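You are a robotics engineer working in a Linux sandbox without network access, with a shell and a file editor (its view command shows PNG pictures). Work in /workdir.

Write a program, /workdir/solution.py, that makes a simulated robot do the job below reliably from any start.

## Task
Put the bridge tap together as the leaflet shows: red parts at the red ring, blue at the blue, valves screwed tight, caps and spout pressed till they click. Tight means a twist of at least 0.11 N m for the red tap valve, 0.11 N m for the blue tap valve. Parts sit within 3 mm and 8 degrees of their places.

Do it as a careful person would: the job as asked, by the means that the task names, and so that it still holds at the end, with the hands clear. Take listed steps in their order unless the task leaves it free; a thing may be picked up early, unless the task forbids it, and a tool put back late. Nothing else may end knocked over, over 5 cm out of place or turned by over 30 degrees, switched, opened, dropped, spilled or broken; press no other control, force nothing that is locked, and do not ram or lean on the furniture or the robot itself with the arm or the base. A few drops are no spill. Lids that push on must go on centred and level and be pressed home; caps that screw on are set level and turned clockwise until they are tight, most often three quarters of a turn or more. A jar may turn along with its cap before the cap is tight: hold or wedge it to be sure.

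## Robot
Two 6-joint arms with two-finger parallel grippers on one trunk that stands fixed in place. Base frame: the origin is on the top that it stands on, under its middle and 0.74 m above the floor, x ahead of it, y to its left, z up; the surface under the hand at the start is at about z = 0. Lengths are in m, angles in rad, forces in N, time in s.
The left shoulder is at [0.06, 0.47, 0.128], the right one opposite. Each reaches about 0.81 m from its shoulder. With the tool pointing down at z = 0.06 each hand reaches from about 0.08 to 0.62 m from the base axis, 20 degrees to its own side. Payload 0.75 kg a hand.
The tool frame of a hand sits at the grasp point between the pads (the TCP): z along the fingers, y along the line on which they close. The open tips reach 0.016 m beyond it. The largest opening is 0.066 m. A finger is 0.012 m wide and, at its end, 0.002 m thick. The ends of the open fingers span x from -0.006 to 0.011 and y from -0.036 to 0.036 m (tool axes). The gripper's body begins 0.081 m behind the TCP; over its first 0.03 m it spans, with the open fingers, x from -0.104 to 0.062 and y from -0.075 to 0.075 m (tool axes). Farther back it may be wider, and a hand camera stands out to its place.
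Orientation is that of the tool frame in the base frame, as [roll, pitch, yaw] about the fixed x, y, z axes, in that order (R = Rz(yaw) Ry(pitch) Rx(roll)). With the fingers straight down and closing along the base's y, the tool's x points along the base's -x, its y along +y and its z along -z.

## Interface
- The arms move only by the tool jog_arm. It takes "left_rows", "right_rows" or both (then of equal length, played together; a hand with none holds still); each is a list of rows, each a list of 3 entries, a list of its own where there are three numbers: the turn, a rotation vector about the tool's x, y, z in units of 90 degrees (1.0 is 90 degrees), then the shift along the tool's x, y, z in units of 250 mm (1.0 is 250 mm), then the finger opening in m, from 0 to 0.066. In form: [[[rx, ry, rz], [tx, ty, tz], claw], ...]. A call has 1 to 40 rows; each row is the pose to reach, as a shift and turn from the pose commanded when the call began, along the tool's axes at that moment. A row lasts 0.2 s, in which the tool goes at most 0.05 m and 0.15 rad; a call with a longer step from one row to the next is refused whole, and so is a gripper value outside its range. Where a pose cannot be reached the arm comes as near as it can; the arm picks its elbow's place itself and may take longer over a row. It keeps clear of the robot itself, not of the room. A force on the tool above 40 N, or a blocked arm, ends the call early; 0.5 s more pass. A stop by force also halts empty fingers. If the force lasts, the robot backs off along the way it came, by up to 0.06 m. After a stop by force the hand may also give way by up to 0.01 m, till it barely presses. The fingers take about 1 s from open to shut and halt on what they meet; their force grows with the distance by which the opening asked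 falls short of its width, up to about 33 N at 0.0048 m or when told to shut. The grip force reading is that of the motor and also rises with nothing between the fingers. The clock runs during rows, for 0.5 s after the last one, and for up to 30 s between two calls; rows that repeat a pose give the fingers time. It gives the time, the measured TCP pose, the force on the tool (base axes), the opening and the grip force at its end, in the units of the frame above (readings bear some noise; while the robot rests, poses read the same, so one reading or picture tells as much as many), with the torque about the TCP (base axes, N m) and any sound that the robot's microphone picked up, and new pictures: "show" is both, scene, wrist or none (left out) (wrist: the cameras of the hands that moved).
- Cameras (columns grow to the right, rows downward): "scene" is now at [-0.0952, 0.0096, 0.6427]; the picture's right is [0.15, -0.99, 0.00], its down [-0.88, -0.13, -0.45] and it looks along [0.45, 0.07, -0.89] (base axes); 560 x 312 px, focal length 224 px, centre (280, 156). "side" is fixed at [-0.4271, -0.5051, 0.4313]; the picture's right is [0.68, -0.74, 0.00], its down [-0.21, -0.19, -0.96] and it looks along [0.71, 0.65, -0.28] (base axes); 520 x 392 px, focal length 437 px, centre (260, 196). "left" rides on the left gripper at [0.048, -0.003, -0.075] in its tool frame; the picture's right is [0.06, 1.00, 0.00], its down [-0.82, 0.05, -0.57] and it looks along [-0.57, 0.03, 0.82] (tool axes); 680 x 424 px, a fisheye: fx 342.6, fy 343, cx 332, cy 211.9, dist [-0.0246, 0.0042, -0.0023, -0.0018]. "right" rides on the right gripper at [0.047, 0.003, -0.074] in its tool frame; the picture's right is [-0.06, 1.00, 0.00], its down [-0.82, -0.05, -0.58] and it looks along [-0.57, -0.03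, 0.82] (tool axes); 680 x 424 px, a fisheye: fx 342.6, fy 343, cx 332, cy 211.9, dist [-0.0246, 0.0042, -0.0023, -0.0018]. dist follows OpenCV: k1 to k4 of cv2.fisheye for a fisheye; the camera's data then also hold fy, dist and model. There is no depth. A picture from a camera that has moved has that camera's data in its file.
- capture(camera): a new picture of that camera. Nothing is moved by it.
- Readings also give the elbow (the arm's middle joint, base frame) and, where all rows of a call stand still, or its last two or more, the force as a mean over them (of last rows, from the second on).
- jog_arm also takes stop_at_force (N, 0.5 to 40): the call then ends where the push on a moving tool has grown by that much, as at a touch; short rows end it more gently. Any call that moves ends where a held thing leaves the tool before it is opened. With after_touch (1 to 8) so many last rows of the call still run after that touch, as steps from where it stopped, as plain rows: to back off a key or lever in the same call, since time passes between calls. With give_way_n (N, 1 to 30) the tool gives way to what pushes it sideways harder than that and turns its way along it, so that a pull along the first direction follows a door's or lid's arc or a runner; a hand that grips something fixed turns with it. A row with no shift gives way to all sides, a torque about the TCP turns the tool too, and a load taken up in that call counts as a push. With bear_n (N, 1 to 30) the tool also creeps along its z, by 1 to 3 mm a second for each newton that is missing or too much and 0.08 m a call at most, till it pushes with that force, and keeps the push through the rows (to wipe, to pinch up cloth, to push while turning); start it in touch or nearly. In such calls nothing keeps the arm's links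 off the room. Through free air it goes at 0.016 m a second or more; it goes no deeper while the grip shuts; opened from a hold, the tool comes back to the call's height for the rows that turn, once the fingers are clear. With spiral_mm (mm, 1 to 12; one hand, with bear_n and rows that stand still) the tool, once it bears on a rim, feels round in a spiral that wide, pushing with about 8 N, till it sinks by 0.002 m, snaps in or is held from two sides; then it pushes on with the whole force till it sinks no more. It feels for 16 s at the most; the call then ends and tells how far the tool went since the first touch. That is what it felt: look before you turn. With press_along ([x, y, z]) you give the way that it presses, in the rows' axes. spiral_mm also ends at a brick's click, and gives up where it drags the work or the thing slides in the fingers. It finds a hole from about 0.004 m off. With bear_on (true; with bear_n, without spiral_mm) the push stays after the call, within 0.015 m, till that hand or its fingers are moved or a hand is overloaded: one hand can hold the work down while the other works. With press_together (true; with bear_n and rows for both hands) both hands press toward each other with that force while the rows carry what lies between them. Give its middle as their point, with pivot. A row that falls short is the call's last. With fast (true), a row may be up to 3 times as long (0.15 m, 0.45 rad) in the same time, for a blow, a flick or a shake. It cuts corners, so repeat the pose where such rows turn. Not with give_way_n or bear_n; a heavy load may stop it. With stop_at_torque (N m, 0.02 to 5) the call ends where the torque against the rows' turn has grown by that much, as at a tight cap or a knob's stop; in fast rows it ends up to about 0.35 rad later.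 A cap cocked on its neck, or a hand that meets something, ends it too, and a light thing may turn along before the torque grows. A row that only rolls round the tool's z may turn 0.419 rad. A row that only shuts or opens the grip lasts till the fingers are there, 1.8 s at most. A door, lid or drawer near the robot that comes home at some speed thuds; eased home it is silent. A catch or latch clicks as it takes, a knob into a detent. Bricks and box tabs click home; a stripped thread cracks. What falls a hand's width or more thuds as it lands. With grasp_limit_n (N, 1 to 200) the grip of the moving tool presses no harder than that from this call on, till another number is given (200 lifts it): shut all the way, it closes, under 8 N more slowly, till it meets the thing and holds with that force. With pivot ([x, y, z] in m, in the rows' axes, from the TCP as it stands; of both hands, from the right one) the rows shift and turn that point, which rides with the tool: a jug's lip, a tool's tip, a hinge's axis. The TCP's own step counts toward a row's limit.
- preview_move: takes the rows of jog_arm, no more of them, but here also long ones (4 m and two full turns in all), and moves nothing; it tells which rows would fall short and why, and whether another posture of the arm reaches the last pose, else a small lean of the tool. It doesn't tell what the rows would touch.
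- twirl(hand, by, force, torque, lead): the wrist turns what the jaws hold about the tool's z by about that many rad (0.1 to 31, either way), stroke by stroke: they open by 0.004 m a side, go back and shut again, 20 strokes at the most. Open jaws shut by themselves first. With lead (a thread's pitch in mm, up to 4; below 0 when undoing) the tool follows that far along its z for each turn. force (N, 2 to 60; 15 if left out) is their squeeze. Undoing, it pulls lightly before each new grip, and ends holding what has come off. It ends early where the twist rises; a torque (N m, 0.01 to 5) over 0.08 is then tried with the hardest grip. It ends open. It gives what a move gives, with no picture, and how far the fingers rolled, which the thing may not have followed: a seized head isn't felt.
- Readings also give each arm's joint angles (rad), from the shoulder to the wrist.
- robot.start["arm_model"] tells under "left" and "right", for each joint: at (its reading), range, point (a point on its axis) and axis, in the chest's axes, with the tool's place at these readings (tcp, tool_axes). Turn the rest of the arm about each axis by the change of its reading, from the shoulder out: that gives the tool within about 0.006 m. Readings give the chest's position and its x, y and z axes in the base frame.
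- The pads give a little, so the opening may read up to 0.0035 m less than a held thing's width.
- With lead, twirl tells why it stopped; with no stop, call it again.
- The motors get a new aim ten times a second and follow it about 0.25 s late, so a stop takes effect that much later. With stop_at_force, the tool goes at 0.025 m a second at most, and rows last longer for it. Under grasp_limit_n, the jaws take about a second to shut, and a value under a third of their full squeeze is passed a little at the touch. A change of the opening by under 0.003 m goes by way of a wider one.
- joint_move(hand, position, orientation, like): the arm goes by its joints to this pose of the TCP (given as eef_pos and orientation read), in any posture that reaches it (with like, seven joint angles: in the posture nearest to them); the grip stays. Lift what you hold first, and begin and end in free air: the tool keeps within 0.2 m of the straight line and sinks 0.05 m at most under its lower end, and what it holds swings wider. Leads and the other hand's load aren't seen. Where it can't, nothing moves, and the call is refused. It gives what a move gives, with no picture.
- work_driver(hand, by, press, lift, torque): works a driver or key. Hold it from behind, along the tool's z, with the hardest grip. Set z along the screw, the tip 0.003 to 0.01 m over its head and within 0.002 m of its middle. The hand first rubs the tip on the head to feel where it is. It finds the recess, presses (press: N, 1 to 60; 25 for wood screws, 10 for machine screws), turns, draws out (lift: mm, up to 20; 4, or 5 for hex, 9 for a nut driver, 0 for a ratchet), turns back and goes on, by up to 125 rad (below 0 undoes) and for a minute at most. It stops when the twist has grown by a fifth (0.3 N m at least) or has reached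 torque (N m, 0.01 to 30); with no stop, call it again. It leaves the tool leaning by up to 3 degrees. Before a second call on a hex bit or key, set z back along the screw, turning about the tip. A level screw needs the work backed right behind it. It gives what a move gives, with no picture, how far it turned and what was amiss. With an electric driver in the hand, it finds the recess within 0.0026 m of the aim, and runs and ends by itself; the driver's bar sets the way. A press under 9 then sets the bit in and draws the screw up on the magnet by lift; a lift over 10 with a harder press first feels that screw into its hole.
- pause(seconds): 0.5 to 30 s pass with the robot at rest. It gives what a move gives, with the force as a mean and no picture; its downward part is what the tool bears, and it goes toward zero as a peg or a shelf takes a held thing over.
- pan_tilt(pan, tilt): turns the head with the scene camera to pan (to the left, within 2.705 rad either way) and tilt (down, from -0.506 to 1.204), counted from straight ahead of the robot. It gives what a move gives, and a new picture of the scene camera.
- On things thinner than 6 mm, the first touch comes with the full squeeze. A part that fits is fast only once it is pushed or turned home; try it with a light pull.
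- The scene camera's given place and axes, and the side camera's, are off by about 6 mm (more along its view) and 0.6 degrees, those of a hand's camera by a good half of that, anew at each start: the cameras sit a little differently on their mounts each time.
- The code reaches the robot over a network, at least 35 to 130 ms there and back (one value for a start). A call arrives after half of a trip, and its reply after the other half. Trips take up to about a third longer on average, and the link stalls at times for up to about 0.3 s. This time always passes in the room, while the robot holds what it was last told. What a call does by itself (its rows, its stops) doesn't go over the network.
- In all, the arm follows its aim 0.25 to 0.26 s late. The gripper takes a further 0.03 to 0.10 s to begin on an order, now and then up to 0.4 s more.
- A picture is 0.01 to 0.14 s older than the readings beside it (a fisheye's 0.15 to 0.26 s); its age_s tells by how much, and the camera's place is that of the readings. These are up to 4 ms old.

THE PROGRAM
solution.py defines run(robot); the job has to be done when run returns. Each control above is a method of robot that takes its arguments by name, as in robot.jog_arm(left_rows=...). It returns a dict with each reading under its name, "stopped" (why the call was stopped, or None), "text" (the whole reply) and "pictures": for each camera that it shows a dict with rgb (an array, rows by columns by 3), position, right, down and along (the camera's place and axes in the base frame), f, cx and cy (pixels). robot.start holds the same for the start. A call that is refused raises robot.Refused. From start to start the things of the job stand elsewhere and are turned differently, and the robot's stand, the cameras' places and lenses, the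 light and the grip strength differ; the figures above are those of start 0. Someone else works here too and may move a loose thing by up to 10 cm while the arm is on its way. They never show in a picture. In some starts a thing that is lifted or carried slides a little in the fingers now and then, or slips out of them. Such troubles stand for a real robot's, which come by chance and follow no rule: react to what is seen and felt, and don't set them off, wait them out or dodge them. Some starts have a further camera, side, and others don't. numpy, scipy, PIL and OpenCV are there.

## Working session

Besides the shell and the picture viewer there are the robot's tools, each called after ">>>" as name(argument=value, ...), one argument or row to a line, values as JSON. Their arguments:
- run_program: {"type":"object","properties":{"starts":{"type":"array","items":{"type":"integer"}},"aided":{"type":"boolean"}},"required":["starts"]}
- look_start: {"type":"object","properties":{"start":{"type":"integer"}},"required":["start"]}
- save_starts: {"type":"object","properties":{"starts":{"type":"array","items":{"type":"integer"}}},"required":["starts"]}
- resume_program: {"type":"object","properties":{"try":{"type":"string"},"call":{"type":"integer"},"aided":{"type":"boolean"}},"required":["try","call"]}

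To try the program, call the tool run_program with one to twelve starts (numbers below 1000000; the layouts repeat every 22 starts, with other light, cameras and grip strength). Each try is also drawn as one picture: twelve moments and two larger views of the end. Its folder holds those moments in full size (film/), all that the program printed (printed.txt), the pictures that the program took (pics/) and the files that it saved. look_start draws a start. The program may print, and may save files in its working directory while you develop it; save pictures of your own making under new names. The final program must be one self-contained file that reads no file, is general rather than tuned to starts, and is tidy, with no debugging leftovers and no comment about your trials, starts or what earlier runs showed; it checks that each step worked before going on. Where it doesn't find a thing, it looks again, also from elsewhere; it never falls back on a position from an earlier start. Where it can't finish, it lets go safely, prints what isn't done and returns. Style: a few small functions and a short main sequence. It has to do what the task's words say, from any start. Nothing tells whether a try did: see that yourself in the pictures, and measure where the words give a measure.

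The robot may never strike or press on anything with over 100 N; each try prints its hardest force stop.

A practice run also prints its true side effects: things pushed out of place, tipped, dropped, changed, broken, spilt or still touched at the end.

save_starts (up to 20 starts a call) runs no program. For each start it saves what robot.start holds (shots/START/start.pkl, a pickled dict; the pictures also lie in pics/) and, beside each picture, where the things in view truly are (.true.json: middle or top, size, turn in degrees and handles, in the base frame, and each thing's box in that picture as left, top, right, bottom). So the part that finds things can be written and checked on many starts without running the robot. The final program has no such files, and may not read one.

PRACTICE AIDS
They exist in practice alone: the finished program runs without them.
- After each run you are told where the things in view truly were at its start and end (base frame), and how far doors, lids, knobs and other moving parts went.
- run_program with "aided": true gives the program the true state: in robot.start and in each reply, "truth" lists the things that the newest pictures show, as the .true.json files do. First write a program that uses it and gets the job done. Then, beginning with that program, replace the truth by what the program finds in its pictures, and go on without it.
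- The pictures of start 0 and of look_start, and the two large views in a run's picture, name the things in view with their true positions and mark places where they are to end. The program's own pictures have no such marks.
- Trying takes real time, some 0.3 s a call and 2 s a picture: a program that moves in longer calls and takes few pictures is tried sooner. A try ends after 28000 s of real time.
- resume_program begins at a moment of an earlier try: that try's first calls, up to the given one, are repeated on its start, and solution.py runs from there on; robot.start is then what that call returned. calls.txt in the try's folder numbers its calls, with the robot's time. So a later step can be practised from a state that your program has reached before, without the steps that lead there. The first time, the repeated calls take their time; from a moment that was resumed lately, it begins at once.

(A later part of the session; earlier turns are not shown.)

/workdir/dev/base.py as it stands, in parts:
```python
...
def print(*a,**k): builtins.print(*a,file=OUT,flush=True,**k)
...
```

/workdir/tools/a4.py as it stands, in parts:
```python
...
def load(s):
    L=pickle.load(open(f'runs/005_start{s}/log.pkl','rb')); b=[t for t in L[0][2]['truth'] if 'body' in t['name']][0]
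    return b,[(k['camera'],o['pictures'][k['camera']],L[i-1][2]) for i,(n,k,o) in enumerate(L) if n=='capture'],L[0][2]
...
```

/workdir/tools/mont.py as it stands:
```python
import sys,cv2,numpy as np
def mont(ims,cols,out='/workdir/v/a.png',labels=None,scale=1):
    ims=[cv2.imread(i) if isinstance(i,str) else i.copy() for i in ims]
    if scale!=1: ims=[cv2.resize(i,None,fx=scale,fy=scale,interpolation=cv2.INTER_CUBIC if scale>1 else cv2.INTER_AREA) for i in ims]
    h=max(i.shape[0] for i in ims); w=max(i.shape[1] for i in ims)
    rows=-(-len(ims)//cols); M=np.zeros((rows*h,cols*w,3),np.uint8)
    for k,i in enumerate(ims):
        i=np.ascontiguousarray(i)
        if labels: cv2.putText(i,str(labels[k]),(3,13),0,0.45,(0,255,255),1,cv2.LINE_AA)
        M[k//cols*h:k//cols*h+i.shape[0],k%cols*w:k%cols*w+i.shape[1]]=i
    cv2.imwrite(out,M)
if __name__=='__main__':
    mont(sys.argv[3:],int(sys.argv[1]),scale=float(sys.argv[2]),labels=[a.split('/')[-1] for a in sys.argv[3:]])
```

View /workdir/v/a.png

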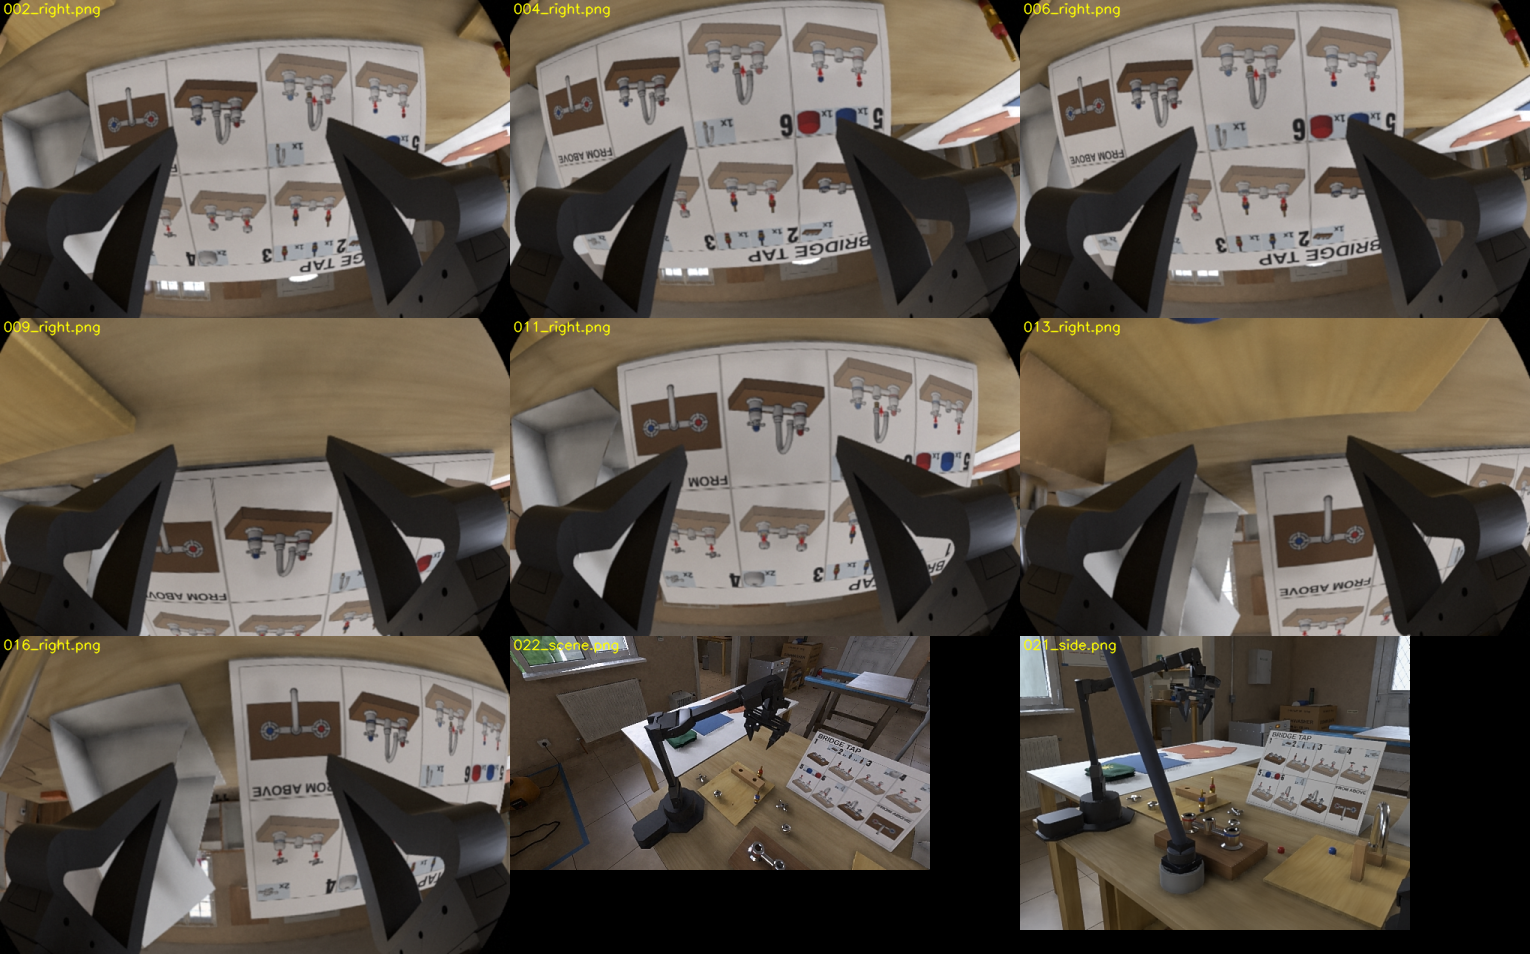

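```bash
cd /workdir && cat tools/a9.py; cat dev/e3.py; python3 tools/mont.py 3 0.75 $(ls runs/005_start1/pics/*_left.png | sed -n '2p;4p;6p;8p;12p;16p'); python3 - <<'E'
import pickle
L=pickle.load(open('/workdir/runs/005_start1/log.pkl','rb'))
for n,k,o in L[1:5]:
    print(n,{a:b for a,b in o.items() if a not in('pictures','truth')})
print({a:b for a,b in L[0][2]['pictures']['left'].items() if a!='rgb'})
print(L[0][2]['arm_model'])
print(L[0][2]['truth'][:3])
E
```

```text
import sys,pickle,glob; sys.path.insert(0,'/workdir/tools')
from kin import *; from ak import *
np.set_printoptions(precision=1,suppress=True,linewidth=170)
D=[]
for ri,f in enumerate(sorted(glob.glob('runs/00[456]*/log.pkl'))):
  L=pickle.load(open(f,'rb'))
  for h in('left','right'):
    cp=None; qp=None
    for i,(n,k,o) in enumerate(L):
        if n=='joint_move' and k['hand']==h: cp=np.array(k['position']); cR=Rot.from_euler('xyz',k['orientation']).as_matrix(); continue
        elif n=='jog_arm' and h+'_rows' in k and cp is not None:
            P=[(cp,cR)]+[(cp+cR@np.array(r[1])*.25,cR@Rot.from_rotvec(np.array(r[0])*np.pi/2).as_matrix()) for r in k[h+'_rows']]; cp,cR=P[-1]
        else: continue
        qs=np.array([ik(*a,h,None) for a in P]); dq=np.diff(qs,axis=0); dq=dq[np.abs(dq).sum(1)>1e-6]
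        if not len(dq): continue
        p,R=pose(o,h); qm=ik(p,R,h,None); q=Q(o,h)*SG[h]
        D.append((qs[-1],dq[-1],q-qs[-1],q-qm,np.full(6,ri*2+(h=='left'))))
D=np.array(D); print('read-ik',D[:,3].mean(0)*1e3,D[:,3].std(0)*1e3)
q=D[:,0]; r=L1*np.sin(q[:,1]+B)+L2*np.sin(q[:,1]+q[:,2])
for j in range(6):
    for s in(1,-1):
        k=D[:,1,j]*s>(0.04 if j in(1,2) else 0.015); A=np.c_[np.ones(k.sum()),r[k]-.45]; y=D[k,2,j]*1e3
        c=np.linalg.lstsq(A,y,rcond=None)[0]; e=y-A@c; print(j,s,k.sum(),c,'sd',e.std().round(1),np.array([e[D[k,4,0]==g].mean() if (D[k,4,0]==g).any() else 0 for g in range(12)]))
def main(r):
    arms={'left':Arm(r,'left'),'right':Arm(r,'right')}
    b=things(r.start,'body')[0]; c=np.array(b['centre'][:2]); ya=np.radians(b['yaw']); u=np.array([np.cos(ya),np.sin(ya)])
    arms['right'].go(arms['right'].cp+[0,-0.08,0.03]); arms['right'].jm([0.3,-0.5,0.3],down(0))
    rng=np.random.default_rng(0)
    for h,sg in (('left',1),('right',-1)):
        A=arms[h]; K=Kin(r.start['arm_model'][h]); sh=np.array([0.06,0.47*sg])
        first=True
        for dy in (0,-0.7,-1.4,-2.1,-2.8,-1.4,0,0.7,1.4,2.1,2.8,1.4,0,0,0,0,0,0):
            for _ in range(50):
                p=np.r_[c+u*rng.uniform(-.07,.07)+rng.uniform(-.02,.02,2),rng.uniform(0.14,0.2)]
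                hd=np.arctan2(*(p[:2]-sh)[::-1]); R=Rot.from_rotvec([*rng.uniform(-.12,.12,2),0]).as_matrix()@down(hd+dy)
                if np.linalg.norm(p-R[:,2]*0.2-[*sh,0.128])<0.595: break
            else: continue
            if first: A.jm([*(sh+(p[:2]-sh)*0.8),0.24],down(hd)); first=False
            A.go(p,R,hold=1); A.cap()
        A.go([*(sh+(p[:2]-sh)*0.8),0.26],down(hd)); A.jm([0.3,0.5*sg,0.3],down(0))
jog_arm {'stopped': None, 'text': "time_s: 1.2\nleft_eef_pos: [0.3319, 0.1181, 0.2288]\nleft_orientation: [3.129, -0.008, 3.134]\nleft_force: [5.4, -5.5, 4.9]\nleft_ft_torque: [0.16, 0.25, -0.02]\nleft_grip_width: 0.0661\nleft_gripper_force: 0.0\nleft_joint angles: [0.913, 0.316, 0.0, 1.143, 0.0, 1.7, 0.906]\nleft_elbow: [0.1519, 0.352, 0.395]\nright_eef_pos: [0.329, -0.2103, 0.2569]\nright_orientation: [-3.131, -0.016, -3.14]\nright_force: [8.4, 7.5, 3.8]\nright_ft_torque: [0.13, -0.27, -0.02]\nright_grip_width: 0.0661\nright_gripper_force: 0.2\nright_joint angles: [0.764, 0.066, 0.0, 1.393, 0.003, 1.7, 0.764]\nright_elbow: [0.1168, -0.415, 0.423]\nright joints allow a turn about the tool's z of: [2.269, -3.665]\nchest position: [0.0002, 0.0, 0.128]\nchest axes: [[1.0, 0.0, 0.0], [0.0, 1.0, 0.0], [0.0, 0.0, 1.0]]\nhead pan, tilt: [-0.03, 0.932]", 'time_s': 1.2, 'left_eef_pos': [0.3319, 0.1181, 0.2288], 'left_orientation': [3.129, -0.008, 3.134], 'left_force': [5.4, -5.5, 4.9], 'left_ft_torque': [0.16, 0.25, -0.02], 'left_grip_width': 0.0661, 'left_gripper_force': 0.0, 'left_joint angles': [0.913, 0.316, 0.0, 1.143, 0.0, 1.7, 0.906], 'left_elbow': [0.1519, 0.352, 0.395], 'right_eef_pos': [0.329, -0.2103, 0.2569], 'right_orientation': [-3.131, -0.016, -3.14], 'right_force': [8.4, 7.5, 3.8], 'right_ft_torque': [0.13, -0.27, -0.02], 'right_grip_width': 0.0661,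 'right_gripper_force': 0.2, 'right_joint angles': [0.764, 0.066, 0.0, 1.393, 0.003, 1.7, 0.764], 'right_elbow': [0.1168, -0.415, 0.423], "right joints allow a turn about the tool's z of": [2.269, -3.665], 'chest position': [0.0002, 0.0, 0.128], 'chest axes': [[1.0, 0.0, 0.0], [0.0, 1.0, 0.0], [0.0, 0.0, 1.0]], 'head pan, tilt': [-0.03, 0.932]}
joint_move {'stopped': None, 'text': 'time_s: 3.1\nleft_eef_pos: [0.3318, 0.1181, 0.2287]\nleft_orientation: [3.129, -0.008, 3.134]\nleft_force: [3.8, -5.8, 3.4]\nleft_ft_torque: [0.16, 0.25, -0.01]\nleft_grip_width: 0.0661\nleft_gripper_force: 0.0\nleft_joint angles: [0.913, 0.314, 0.0, 1.143, 0.0, 1.698, 0.906]\nleft_elbow: [0.1511, 0.3522, 0.395]\nright_eef_pos: [0.3028, -0.4993, 0.2963]\nright_orientation: [3.14, -0.011, -3.141]\nright_force: [7.5, -1.1, 4.5]\nright_ft_torque: [0.03, -0.31, -0.02]\nright_grip_width: 0.0661\nright_gripper_force: 0.1\nright_joint angles: [-0.12, -0.347, 0.0, 1.696, 0.0, 1.803, -0.122]\nright_elbow: [0.0139, -0.4638, 0.4299]\nchest position: [0.0002, 0.0, 0.128]\nchest axes: [[1.0, -0.0001, 0.0], [0.0001, 1.0, 0.0], [0.0, 0.0, 1.0]]\nhead pan, tilt: [-0.03, 0.932]', 'time_s': 3.1, 'left_eef_pos': [0.3318, 0.1181, 0.2287], 'left_orientation': [3.129, -0.008, 3.134], 'left_force': [3.8, -5.8, 3.4], 'left_ft_torque': [0.16, 0.25, -0.01], 'left_grip_width': 0.0661, 'left_gripper_force': 0.0, 'left_joint angles': [0.913, 0.314, 0.0, 1.143, 0.0, 1.698, 0.906], 'left_elbow': [0.1511, 0.3522, 0.395], 'right_eef_pos': [0.3028, -0.4993, 0.2963], 'right_orientation': [3.14, -0.011, -3.141], 'right_force': [7.5, -1.1, 4.5], 'right_ft_torque': [0.03, -0.31, -0.02], 'right_grip_width': 0.0661, 'right_gripper_force': 0.1, 'right_joint angles': [-0.12, -0.347, 0.0, 1.696, 0.0, 1.803, -0.122], 'right_elbow': [0.0139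, -0.4638, 0.4299], 'chest position': [0.0002, 0.0, 0.128], 'chest axes': [[1.0, -0.0001, 0.0], [0.0001, 1.0, 0.0], [0.0, 0.0, 1.0]], 'head pan, tilt': [-0.03, 0.932]}
joint_move {'stopped': None, 'text': 'time_s: 4.6\nleft_eef_pos: [0.2126, 0.0655, 0.2268]\nleft_orientation: [-3.138, -0.031, 1.934]\nleft_force: [6.2, -16.1, 5.5]\nleft_ft_torque: [0.3, 0.01, 0.02]\nleft_grip_width: 0.0661\nleft_gripper_force: 0.0\nleft_joint angles: [1.21, 0.279, 0.0, 1.203, 0.003, 1.693, 0.002]\nleft_elbow: [0.1101, 0.339, 0.4]\nright_eef_pos: [0.3026, -0.4993, 0.2961]\nright_orientation: [3.14, -0.012, -3.141]\nright_force: [7.3, -0.4, 3.7]\nright_ft_torque: [0.03, -0.24, -0.02]\nright_grip_width: 0.0661\nright_gripper_force: 0.0\nright_joint angles: [-0.12, -0.347, 0.0, 1.698, 0.0, 1.803, -0.122]\nright_elbow: [0.0139, -0.4638, 0.4299]\nchest position: [0.0002, 0.0, 0.128]\nchest axes: [[1.0, 0.0, 0.0], [0.0, 1.0, 0.0], [0.0, 0.0, 1.0]]\nhead pan, tilt: [-0.03, 0.932]', 'time_s': 4.6, 'left_eef_pos': [0.2126, 0.0655, 0.2268], 'left_orientation': [-3.138, -0.031, 1.934], 'left_force': [6.2, -16.1, 5.5], 'left_ft_torque': [0.3, 0.01, 0.02], 'left_grip_width': 0.0661, 'left_gripper_force': 0.0, 'left_joint angles': [1.21, 0.279, 0.0, 1.203, 0.003, 1.693, 0.002], 'left_elbow': [0.1101, 0.339, 0.4], 'right_eef_pos': [0.3026, -0.4993, 0.2961], 'right_orientation': [3.14, -0.012, -3.141], 'right_force': [7.3, -0.4, 3.7], 'right_ft_torque': [0.03, -0.24, -0.02], 'right_grip_width': 0.0661, 'right_gripper_force': 0.0, 'right_joint angles': [-0.12, -0.347, 0.0, 1.698, 0.0, 1.803, -0.122], 'right_elbow': [0.0139, -0.4638, 0.4299], 'chest position': [0.0002, 0.0, 0.128], 'chest axes': [[1.0, 0.0, 0.0], [0.0, 1.0, 0.0], [0.0, 0.0, 1.0]], 'head pan, tilt': [-0.03, 0.932]}
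jog_arm {'stopped': None, 'text': "time_s: 6.3\nleft_eef_pos: [0.2499, -0.0319, 0.1352]\nleft_orientation: [3.02, -0.059, 1.932]\nleft_force: [-7.2, 22.0, -5.6]\nleft_ft_torque: [-0.29, -0.02, -0.1]\nleft_grip_width: 0.0661\nleft_gripper_force: 0.1\nleft_joint angles: [1.253, 0.764, 0.0, 0.709, -0.122, 1.735, 0.024]\nleft_elbow: [0.1379, 0.232, 0.3041]\nright_eef_pos: [0.3024, -0.4993, 0.296]\nright_orientation: [3.14, -0.012, -3.141]\nright_force: [7.3, 0.1, 2.6]\nright_ft_torque: [0.05, -0.24, 0.03]\nright_grip_width: 0.0661\nright_gripper_force: 0.0\nright_joint angles: [-0.12, -0.347, 0.0, 1.698, 0.0, 1.803, -0.122]\nright_elbow: [0.0139, -0.4638, 0.4299]\nleft joints allow a turn about the tool's z of: [2.967, -2.967]\nchest position: [0.0002, 0.0, 0.128]\nchest axes: [[1.0, 0.0, 0.0], [0.0, 1.0, 0.0], [0.0, 0.0, 1.0]]\nhead pan, tilt: [-0.03, 0.932]", 'time_s': 6.3, 'left_eef_pos': [0.2499, -0.0319, 0.1352], 'left_orientation': [3.02, -0.059, 1.932], 'left_force': [-7.2, 22.0, -5.6], 'left_ft_torque': [-0.29, -0.02, -0.1], 'left_grip_width': 0.0661, 'left_gripper_force': 0.1, 'left_joint angles': [1.253, 0.764, 0.0, 0.709, -0.122, 1.735, 0.024], 'left_elbow': [0.1379, 0.232, 0.3041], 'right_eef_pos': [0.3024, -0.4993, 0.296], 'right_orientation': [3.14, -0.012, -3.141], 'right_force': [7.3, 0.1, 2.6], 'right_ft_torque': [0.05, -0.24, 0.03], 'right_grip_width': 0.0661, 'right_gripper_force': 0.0, 'right_joint angles': [-0.12, -0.347, 0.0, 1.698, 0.0, 1.803, -0.122], 'right_elbow': [0.0139, -0.4638, 0.4299], "left joints allow a turn about the tool's z of": [2.967, -2.967], 'chest position': [0.0002, 0.0, 0.128], 'chest axes': [[1.0, 0.0, 0.0], [0.0, 1.0, 0.0], [0.0, 0.0, 1.0]], 'head pan, tilt': [-0.03, 0.932]}
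{'position': array([0.2851, 0.1142, 0.3049]), 'right': array([-0.0538,  0.9985,  0.014 ]), 'down': array([0.8233, 0.0365, 0.5665]), 'along': array([ 0.5651,  0.042 , -0.824 ]), 'f': 342.6, 'cx': 332.0, 'cy': 211.9, 'fy': 343.0, 'dist': array([-0.0246,  0.0042, -0.0023, -0.0018]), 'model': 'fisheye', 'age_s': 0.201}
{'left': {'at': [0.91263, 0.31521, 0.0, 1.14249, 0.00087, 1.70135, 0.90548], 'range': [[-3.05433, 3.05433], [-1.81514, 1.22173], [0.0, 0.0], [0.03491, 3.10669], [-3.05433, 3.05433], [-1.8326, 2.19911], [-3.05433, 3.05433]], 'point': [[0.06, 0.47, -0.048], [0.06, 0.47, 0.0], [0.06, 0.47, 0.0], [0.1515, 0.3516, 0.2668], [0.2731, 0.1944, 0.2894], [0.3339, 0.1158, 0.3006], [0.3327, 0.1172, 0.1959]], 'axis': [[0.0, 0.0, -1.0], [0.7911, 0.6117, 0.0], [0.0, 0.0, 0.0], [0.7911, 0.6117, 0.0], [-0.6078, 0.786, -0.1128], [0.7911, 0.6116, -0.0009], [0.0115, -0.0133, 0.9998]], 'slides': [False, False, False, False, False, False, False], 'tcp': [0.3317, 0.1185, 0.1009], 'tool_axes': [[-0.9999, 0.0063, 0.0107], [0.0064, 0.9999, 0.0133], [-0.0107, 0.0133, -0.9999]]}, 'right': {'at': [0.90042, 0.25936, 0.0, 1.224, 0.00244, 1.67499, 0.895], 'range': [[-3.05433, 3.05433], [-1.81514, 1.22173], [0.0, 0.0], [0.03491, 3.10669], [-3.05433, 3.05433], [-1.8326, 2.19911], [-3.05433, 3.05433]], 'point': [[0.06, -0.47, -0.048], [0.06, -0.47, 0.0], [0.06, -0.47, 0.0], [0.1435, -0.3646, 0.2747], [0.2673, -0.2085, 0.2922], [0.3292, -0.1304, 0.3009], [0.3279, -0.1316, 0.1962]], 'axis': [[0.0, 0.0, 1.0], [-0.7836, 0.6212, 0.0], [0.0, 0.0, 0.0], [-0.7836, 0.6212, 0.0], [0.6189, 0.7806, 0.0874], [-0.7837, 0.6211, 0.0024], [-0.0123, -0.0116, -0.9999]], 'slides': [False, False, False, False, False, False, False], 'tcp': [0.3268, -0.1327, 0.1012], 'tool_axes': [[-0.9999, -0.0049, 0.0116], [-0.005,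 0.9999, -0.0115], [-0.0115, -0.0116, -0.9999]]}}
[{'name': 'bridge tap body', 'centre': [0.284, -0.045, 0.047], 'size': [0.27, 0.16, 0.094], 'yaw': -171.0, 'tilt': 0, 'foot_top_z': [0.0, 0.094]}, {'name': 'valve shroud', 'centre': [0.19, 0.162, 0.022], 'size': [0.038, 0.036, 0.026], 'yaw': 102.0, 'tilt': 0, 'foot_top_z': [0.009, 0.035]}, {'name': 'cross head', 'centre': [0.143, 0.286, 0.01], 'size': [0.058, 0.058, 0.02], 'yaw': 166.0, 'tilt': 0, 'foot_top_z': [0.0, 0.02]}]
```

View /workdir/v/a.png

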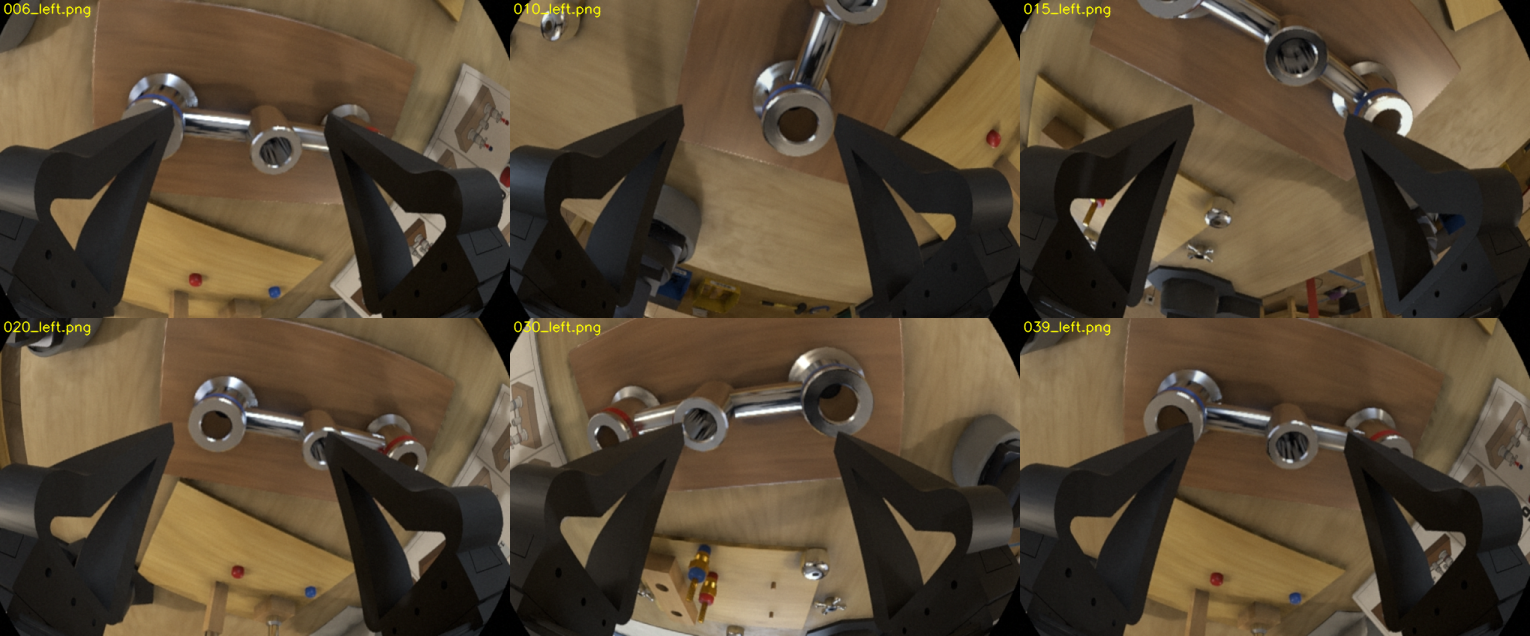

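```bash
cd /workdir && cat tools/a7.py | head -50; cat tools/a6.py | head -40; python3 tools/mont.py 3 0.75 $(ls runs/006_start4/pics/*_left.png | sed -n '2p;4p;6p')
```

```text
import sys,pickle,time; sys.path.insert(0,'/workdir/tools')
from fit import *; from kin import *; from mont import *; from truth import start
np.set_printoptions(precision=2,suppress=True,linewidth=190)
def mount(p,o,h):
    t,R=pose(o,h); return R.T@(np.array(p['position'])-t),R.T@axes(p)
L=pickle.load(open('runs/006_start4/log.pkl','rb'))
V=[]
for n,k,o in L[4:20]:
    for h,p in o['pictures'].items(): V.append((4,h,p,o))
p,o=V[0][2:]; t,R=mount(p,o,'left'); print(t,Rot.from_matrix(R).as_rotvec(),mount(*V[1][2:],'right'))
pairs=[((60,181),(545,202)),((207,129),(413,141)),((210,157),(407,166)),((137,378),(461,395)),((140,207),(470,222)),((95,248),(513,270)),((48,247),(560,272)),((37,268),(571,293)),((78,320),(524,345))]
P=[]
for (a,b),y in zip(pairs,[25,0.5,0.5,6,15,22,8,8,8]):
    d=rayc(p,np.array([a,b])/0.95)@R.T; m=np.array([1,-1,1]); e=(d[0]*m+d[1])/2; P.append(t*[1,0,1]+e*(.033+y/1e3)/e[1]-[0,.033,0])
P=np.array(P); print(P*1e3)
E=[(0,1,14),(1,2,6),(2,3,20),(4,5,6),(5,6,5),(7,8,6)]
def fingers(P,w):
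    S=np.vstack([line(P[a]+(P[b]-P[a])*.08,P[b]-(P[b]-P[a])*.08,n) for a,b,n in E])+[0,w/2,0]
    return np.vstack([S,S*[1,-1,1]])
V=V[:4]+[(s,h,start(s)['pictures'][h],start(s)) for s in range(40) for h in('left','right')]
sig=np.array([.007]*3+[.004]*3); X=[None]*len(V)
for it in range(9):
    HH=np.zeros((P.size,)*2); gg=np.zeros(P.size); qs=[]; ims=[]
    for i,(s,h,p,o) in enumerate(V):
        sh=Shot(p,1); t,R=mount(p,o,h); w=o[h+'_grip_width']
        f=lambda y:(fingers(y[6:].reshape(-1,3),w)-t-y[3:6])@turn(y[:3])@R
        fn=lambda x:f(np.r_[x,P.ravel()])
        if it in(0,2,5): X[i]=search(sh,fn,np.zeros(6),sig)[0]
        X[i],q,C=refine(sh,fn,X[i],np.zeros(6),sig); qs.append(q)
        if it==8 and i in(0,3,10,21): ims.append(draw(sh,fn(X[i])))
        if q<.5: continue
        m,n,J=linear(sh,f,np.r_[X[i],P.ravel()],np.r_[sig,np.full(P.size,1e-3)]); A=np.einsum('ni,nip->np',n,J); d,wt=measure(sh,m,n,3); wt=wt/(1+(d/1.5)**2)/4
        H=A.T@(A*wt[:,None]); g=A.T@(wt*d); H[:6,:6]+=np.eye(6); g[:6]-=X[i]/sig; K=H[6:,:6]@np.linalg.inv(H[:6,:6]); HH+=H[6:,6:]-K@H[:6,6:]; gg+=g[6:]-K@g[:6]
    print(np.mean(qs),np.min(qs),np.mean(X[4:],0)*1e3,np.std(X[4:],0)*1e3)
    if it<8: P=P+np.linalg.solve(HH+np.eye(P.size)*.3,gg).reshape(-1,3)*1e-3
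print(P*1e3)
for v,x,q in zip(V,X,qs):
    if v[0] in(0,22,1,3,4): print(v[0],v[1],x[3:]*1e3,np.degrees(x[:3]),q)
mont(ims,2)
import sys,pickle,time; sys.path.insert(0,'/workdir/tools')
from fit import *; from kin import *; from truth import start
from scipy.optimize import least_squares
np.set_printoptions(precision=2,suppress=True,linewidth=190)
out=pickle.load(open('v/err.pkl','rb'))
for s in (0,22,1,3):
  for h in ('left','right'):
    K=Kin(start(s)['arm_model'][h]); D=[d for d in out if d[0]==s and d[1]==h and d[4]>0.45]
    A=[];Y=[]
    for d in D:
        p,R,J=K.fk(Q(d[2],h),True); M=np.zeros((6,6)); M[:3,:3]=R; M[3:,3:]=R
        A.append(np.hstack([J,M,np.eye(6)[:,:3]])); Y.append(np.r_[d[3][3:],d[3][:3]])
    A=np.array(A);Y=np.array(Y); W=np.array([1,1,1,.1,.1,.1])*1e3
    for nm,sg in (('joint+cam',np.r_[[.05]*6,[.005]*3,[.01]*3,[.0005]*3]),('+base',np.r_[[.05]*6,[.005]*3,[.01]*3,[.02]*3])):
        r=least_squares(lambda x:np.r_[((A@x-Y)*W).ravel(),x/sg*.7],np.zeros(15)); e=A@r.x-Y
        print(s,h,nm,len(D),'dq',np.degrees(r.x[:6]),'cam',r.x[6:9]*1e3,np.degrees(r.x[9:12]),'base',r.x[12:]*1e3,'rms',e.std(0)[:3]*1e3,np.degrees(e.std(0)[3:]))
```

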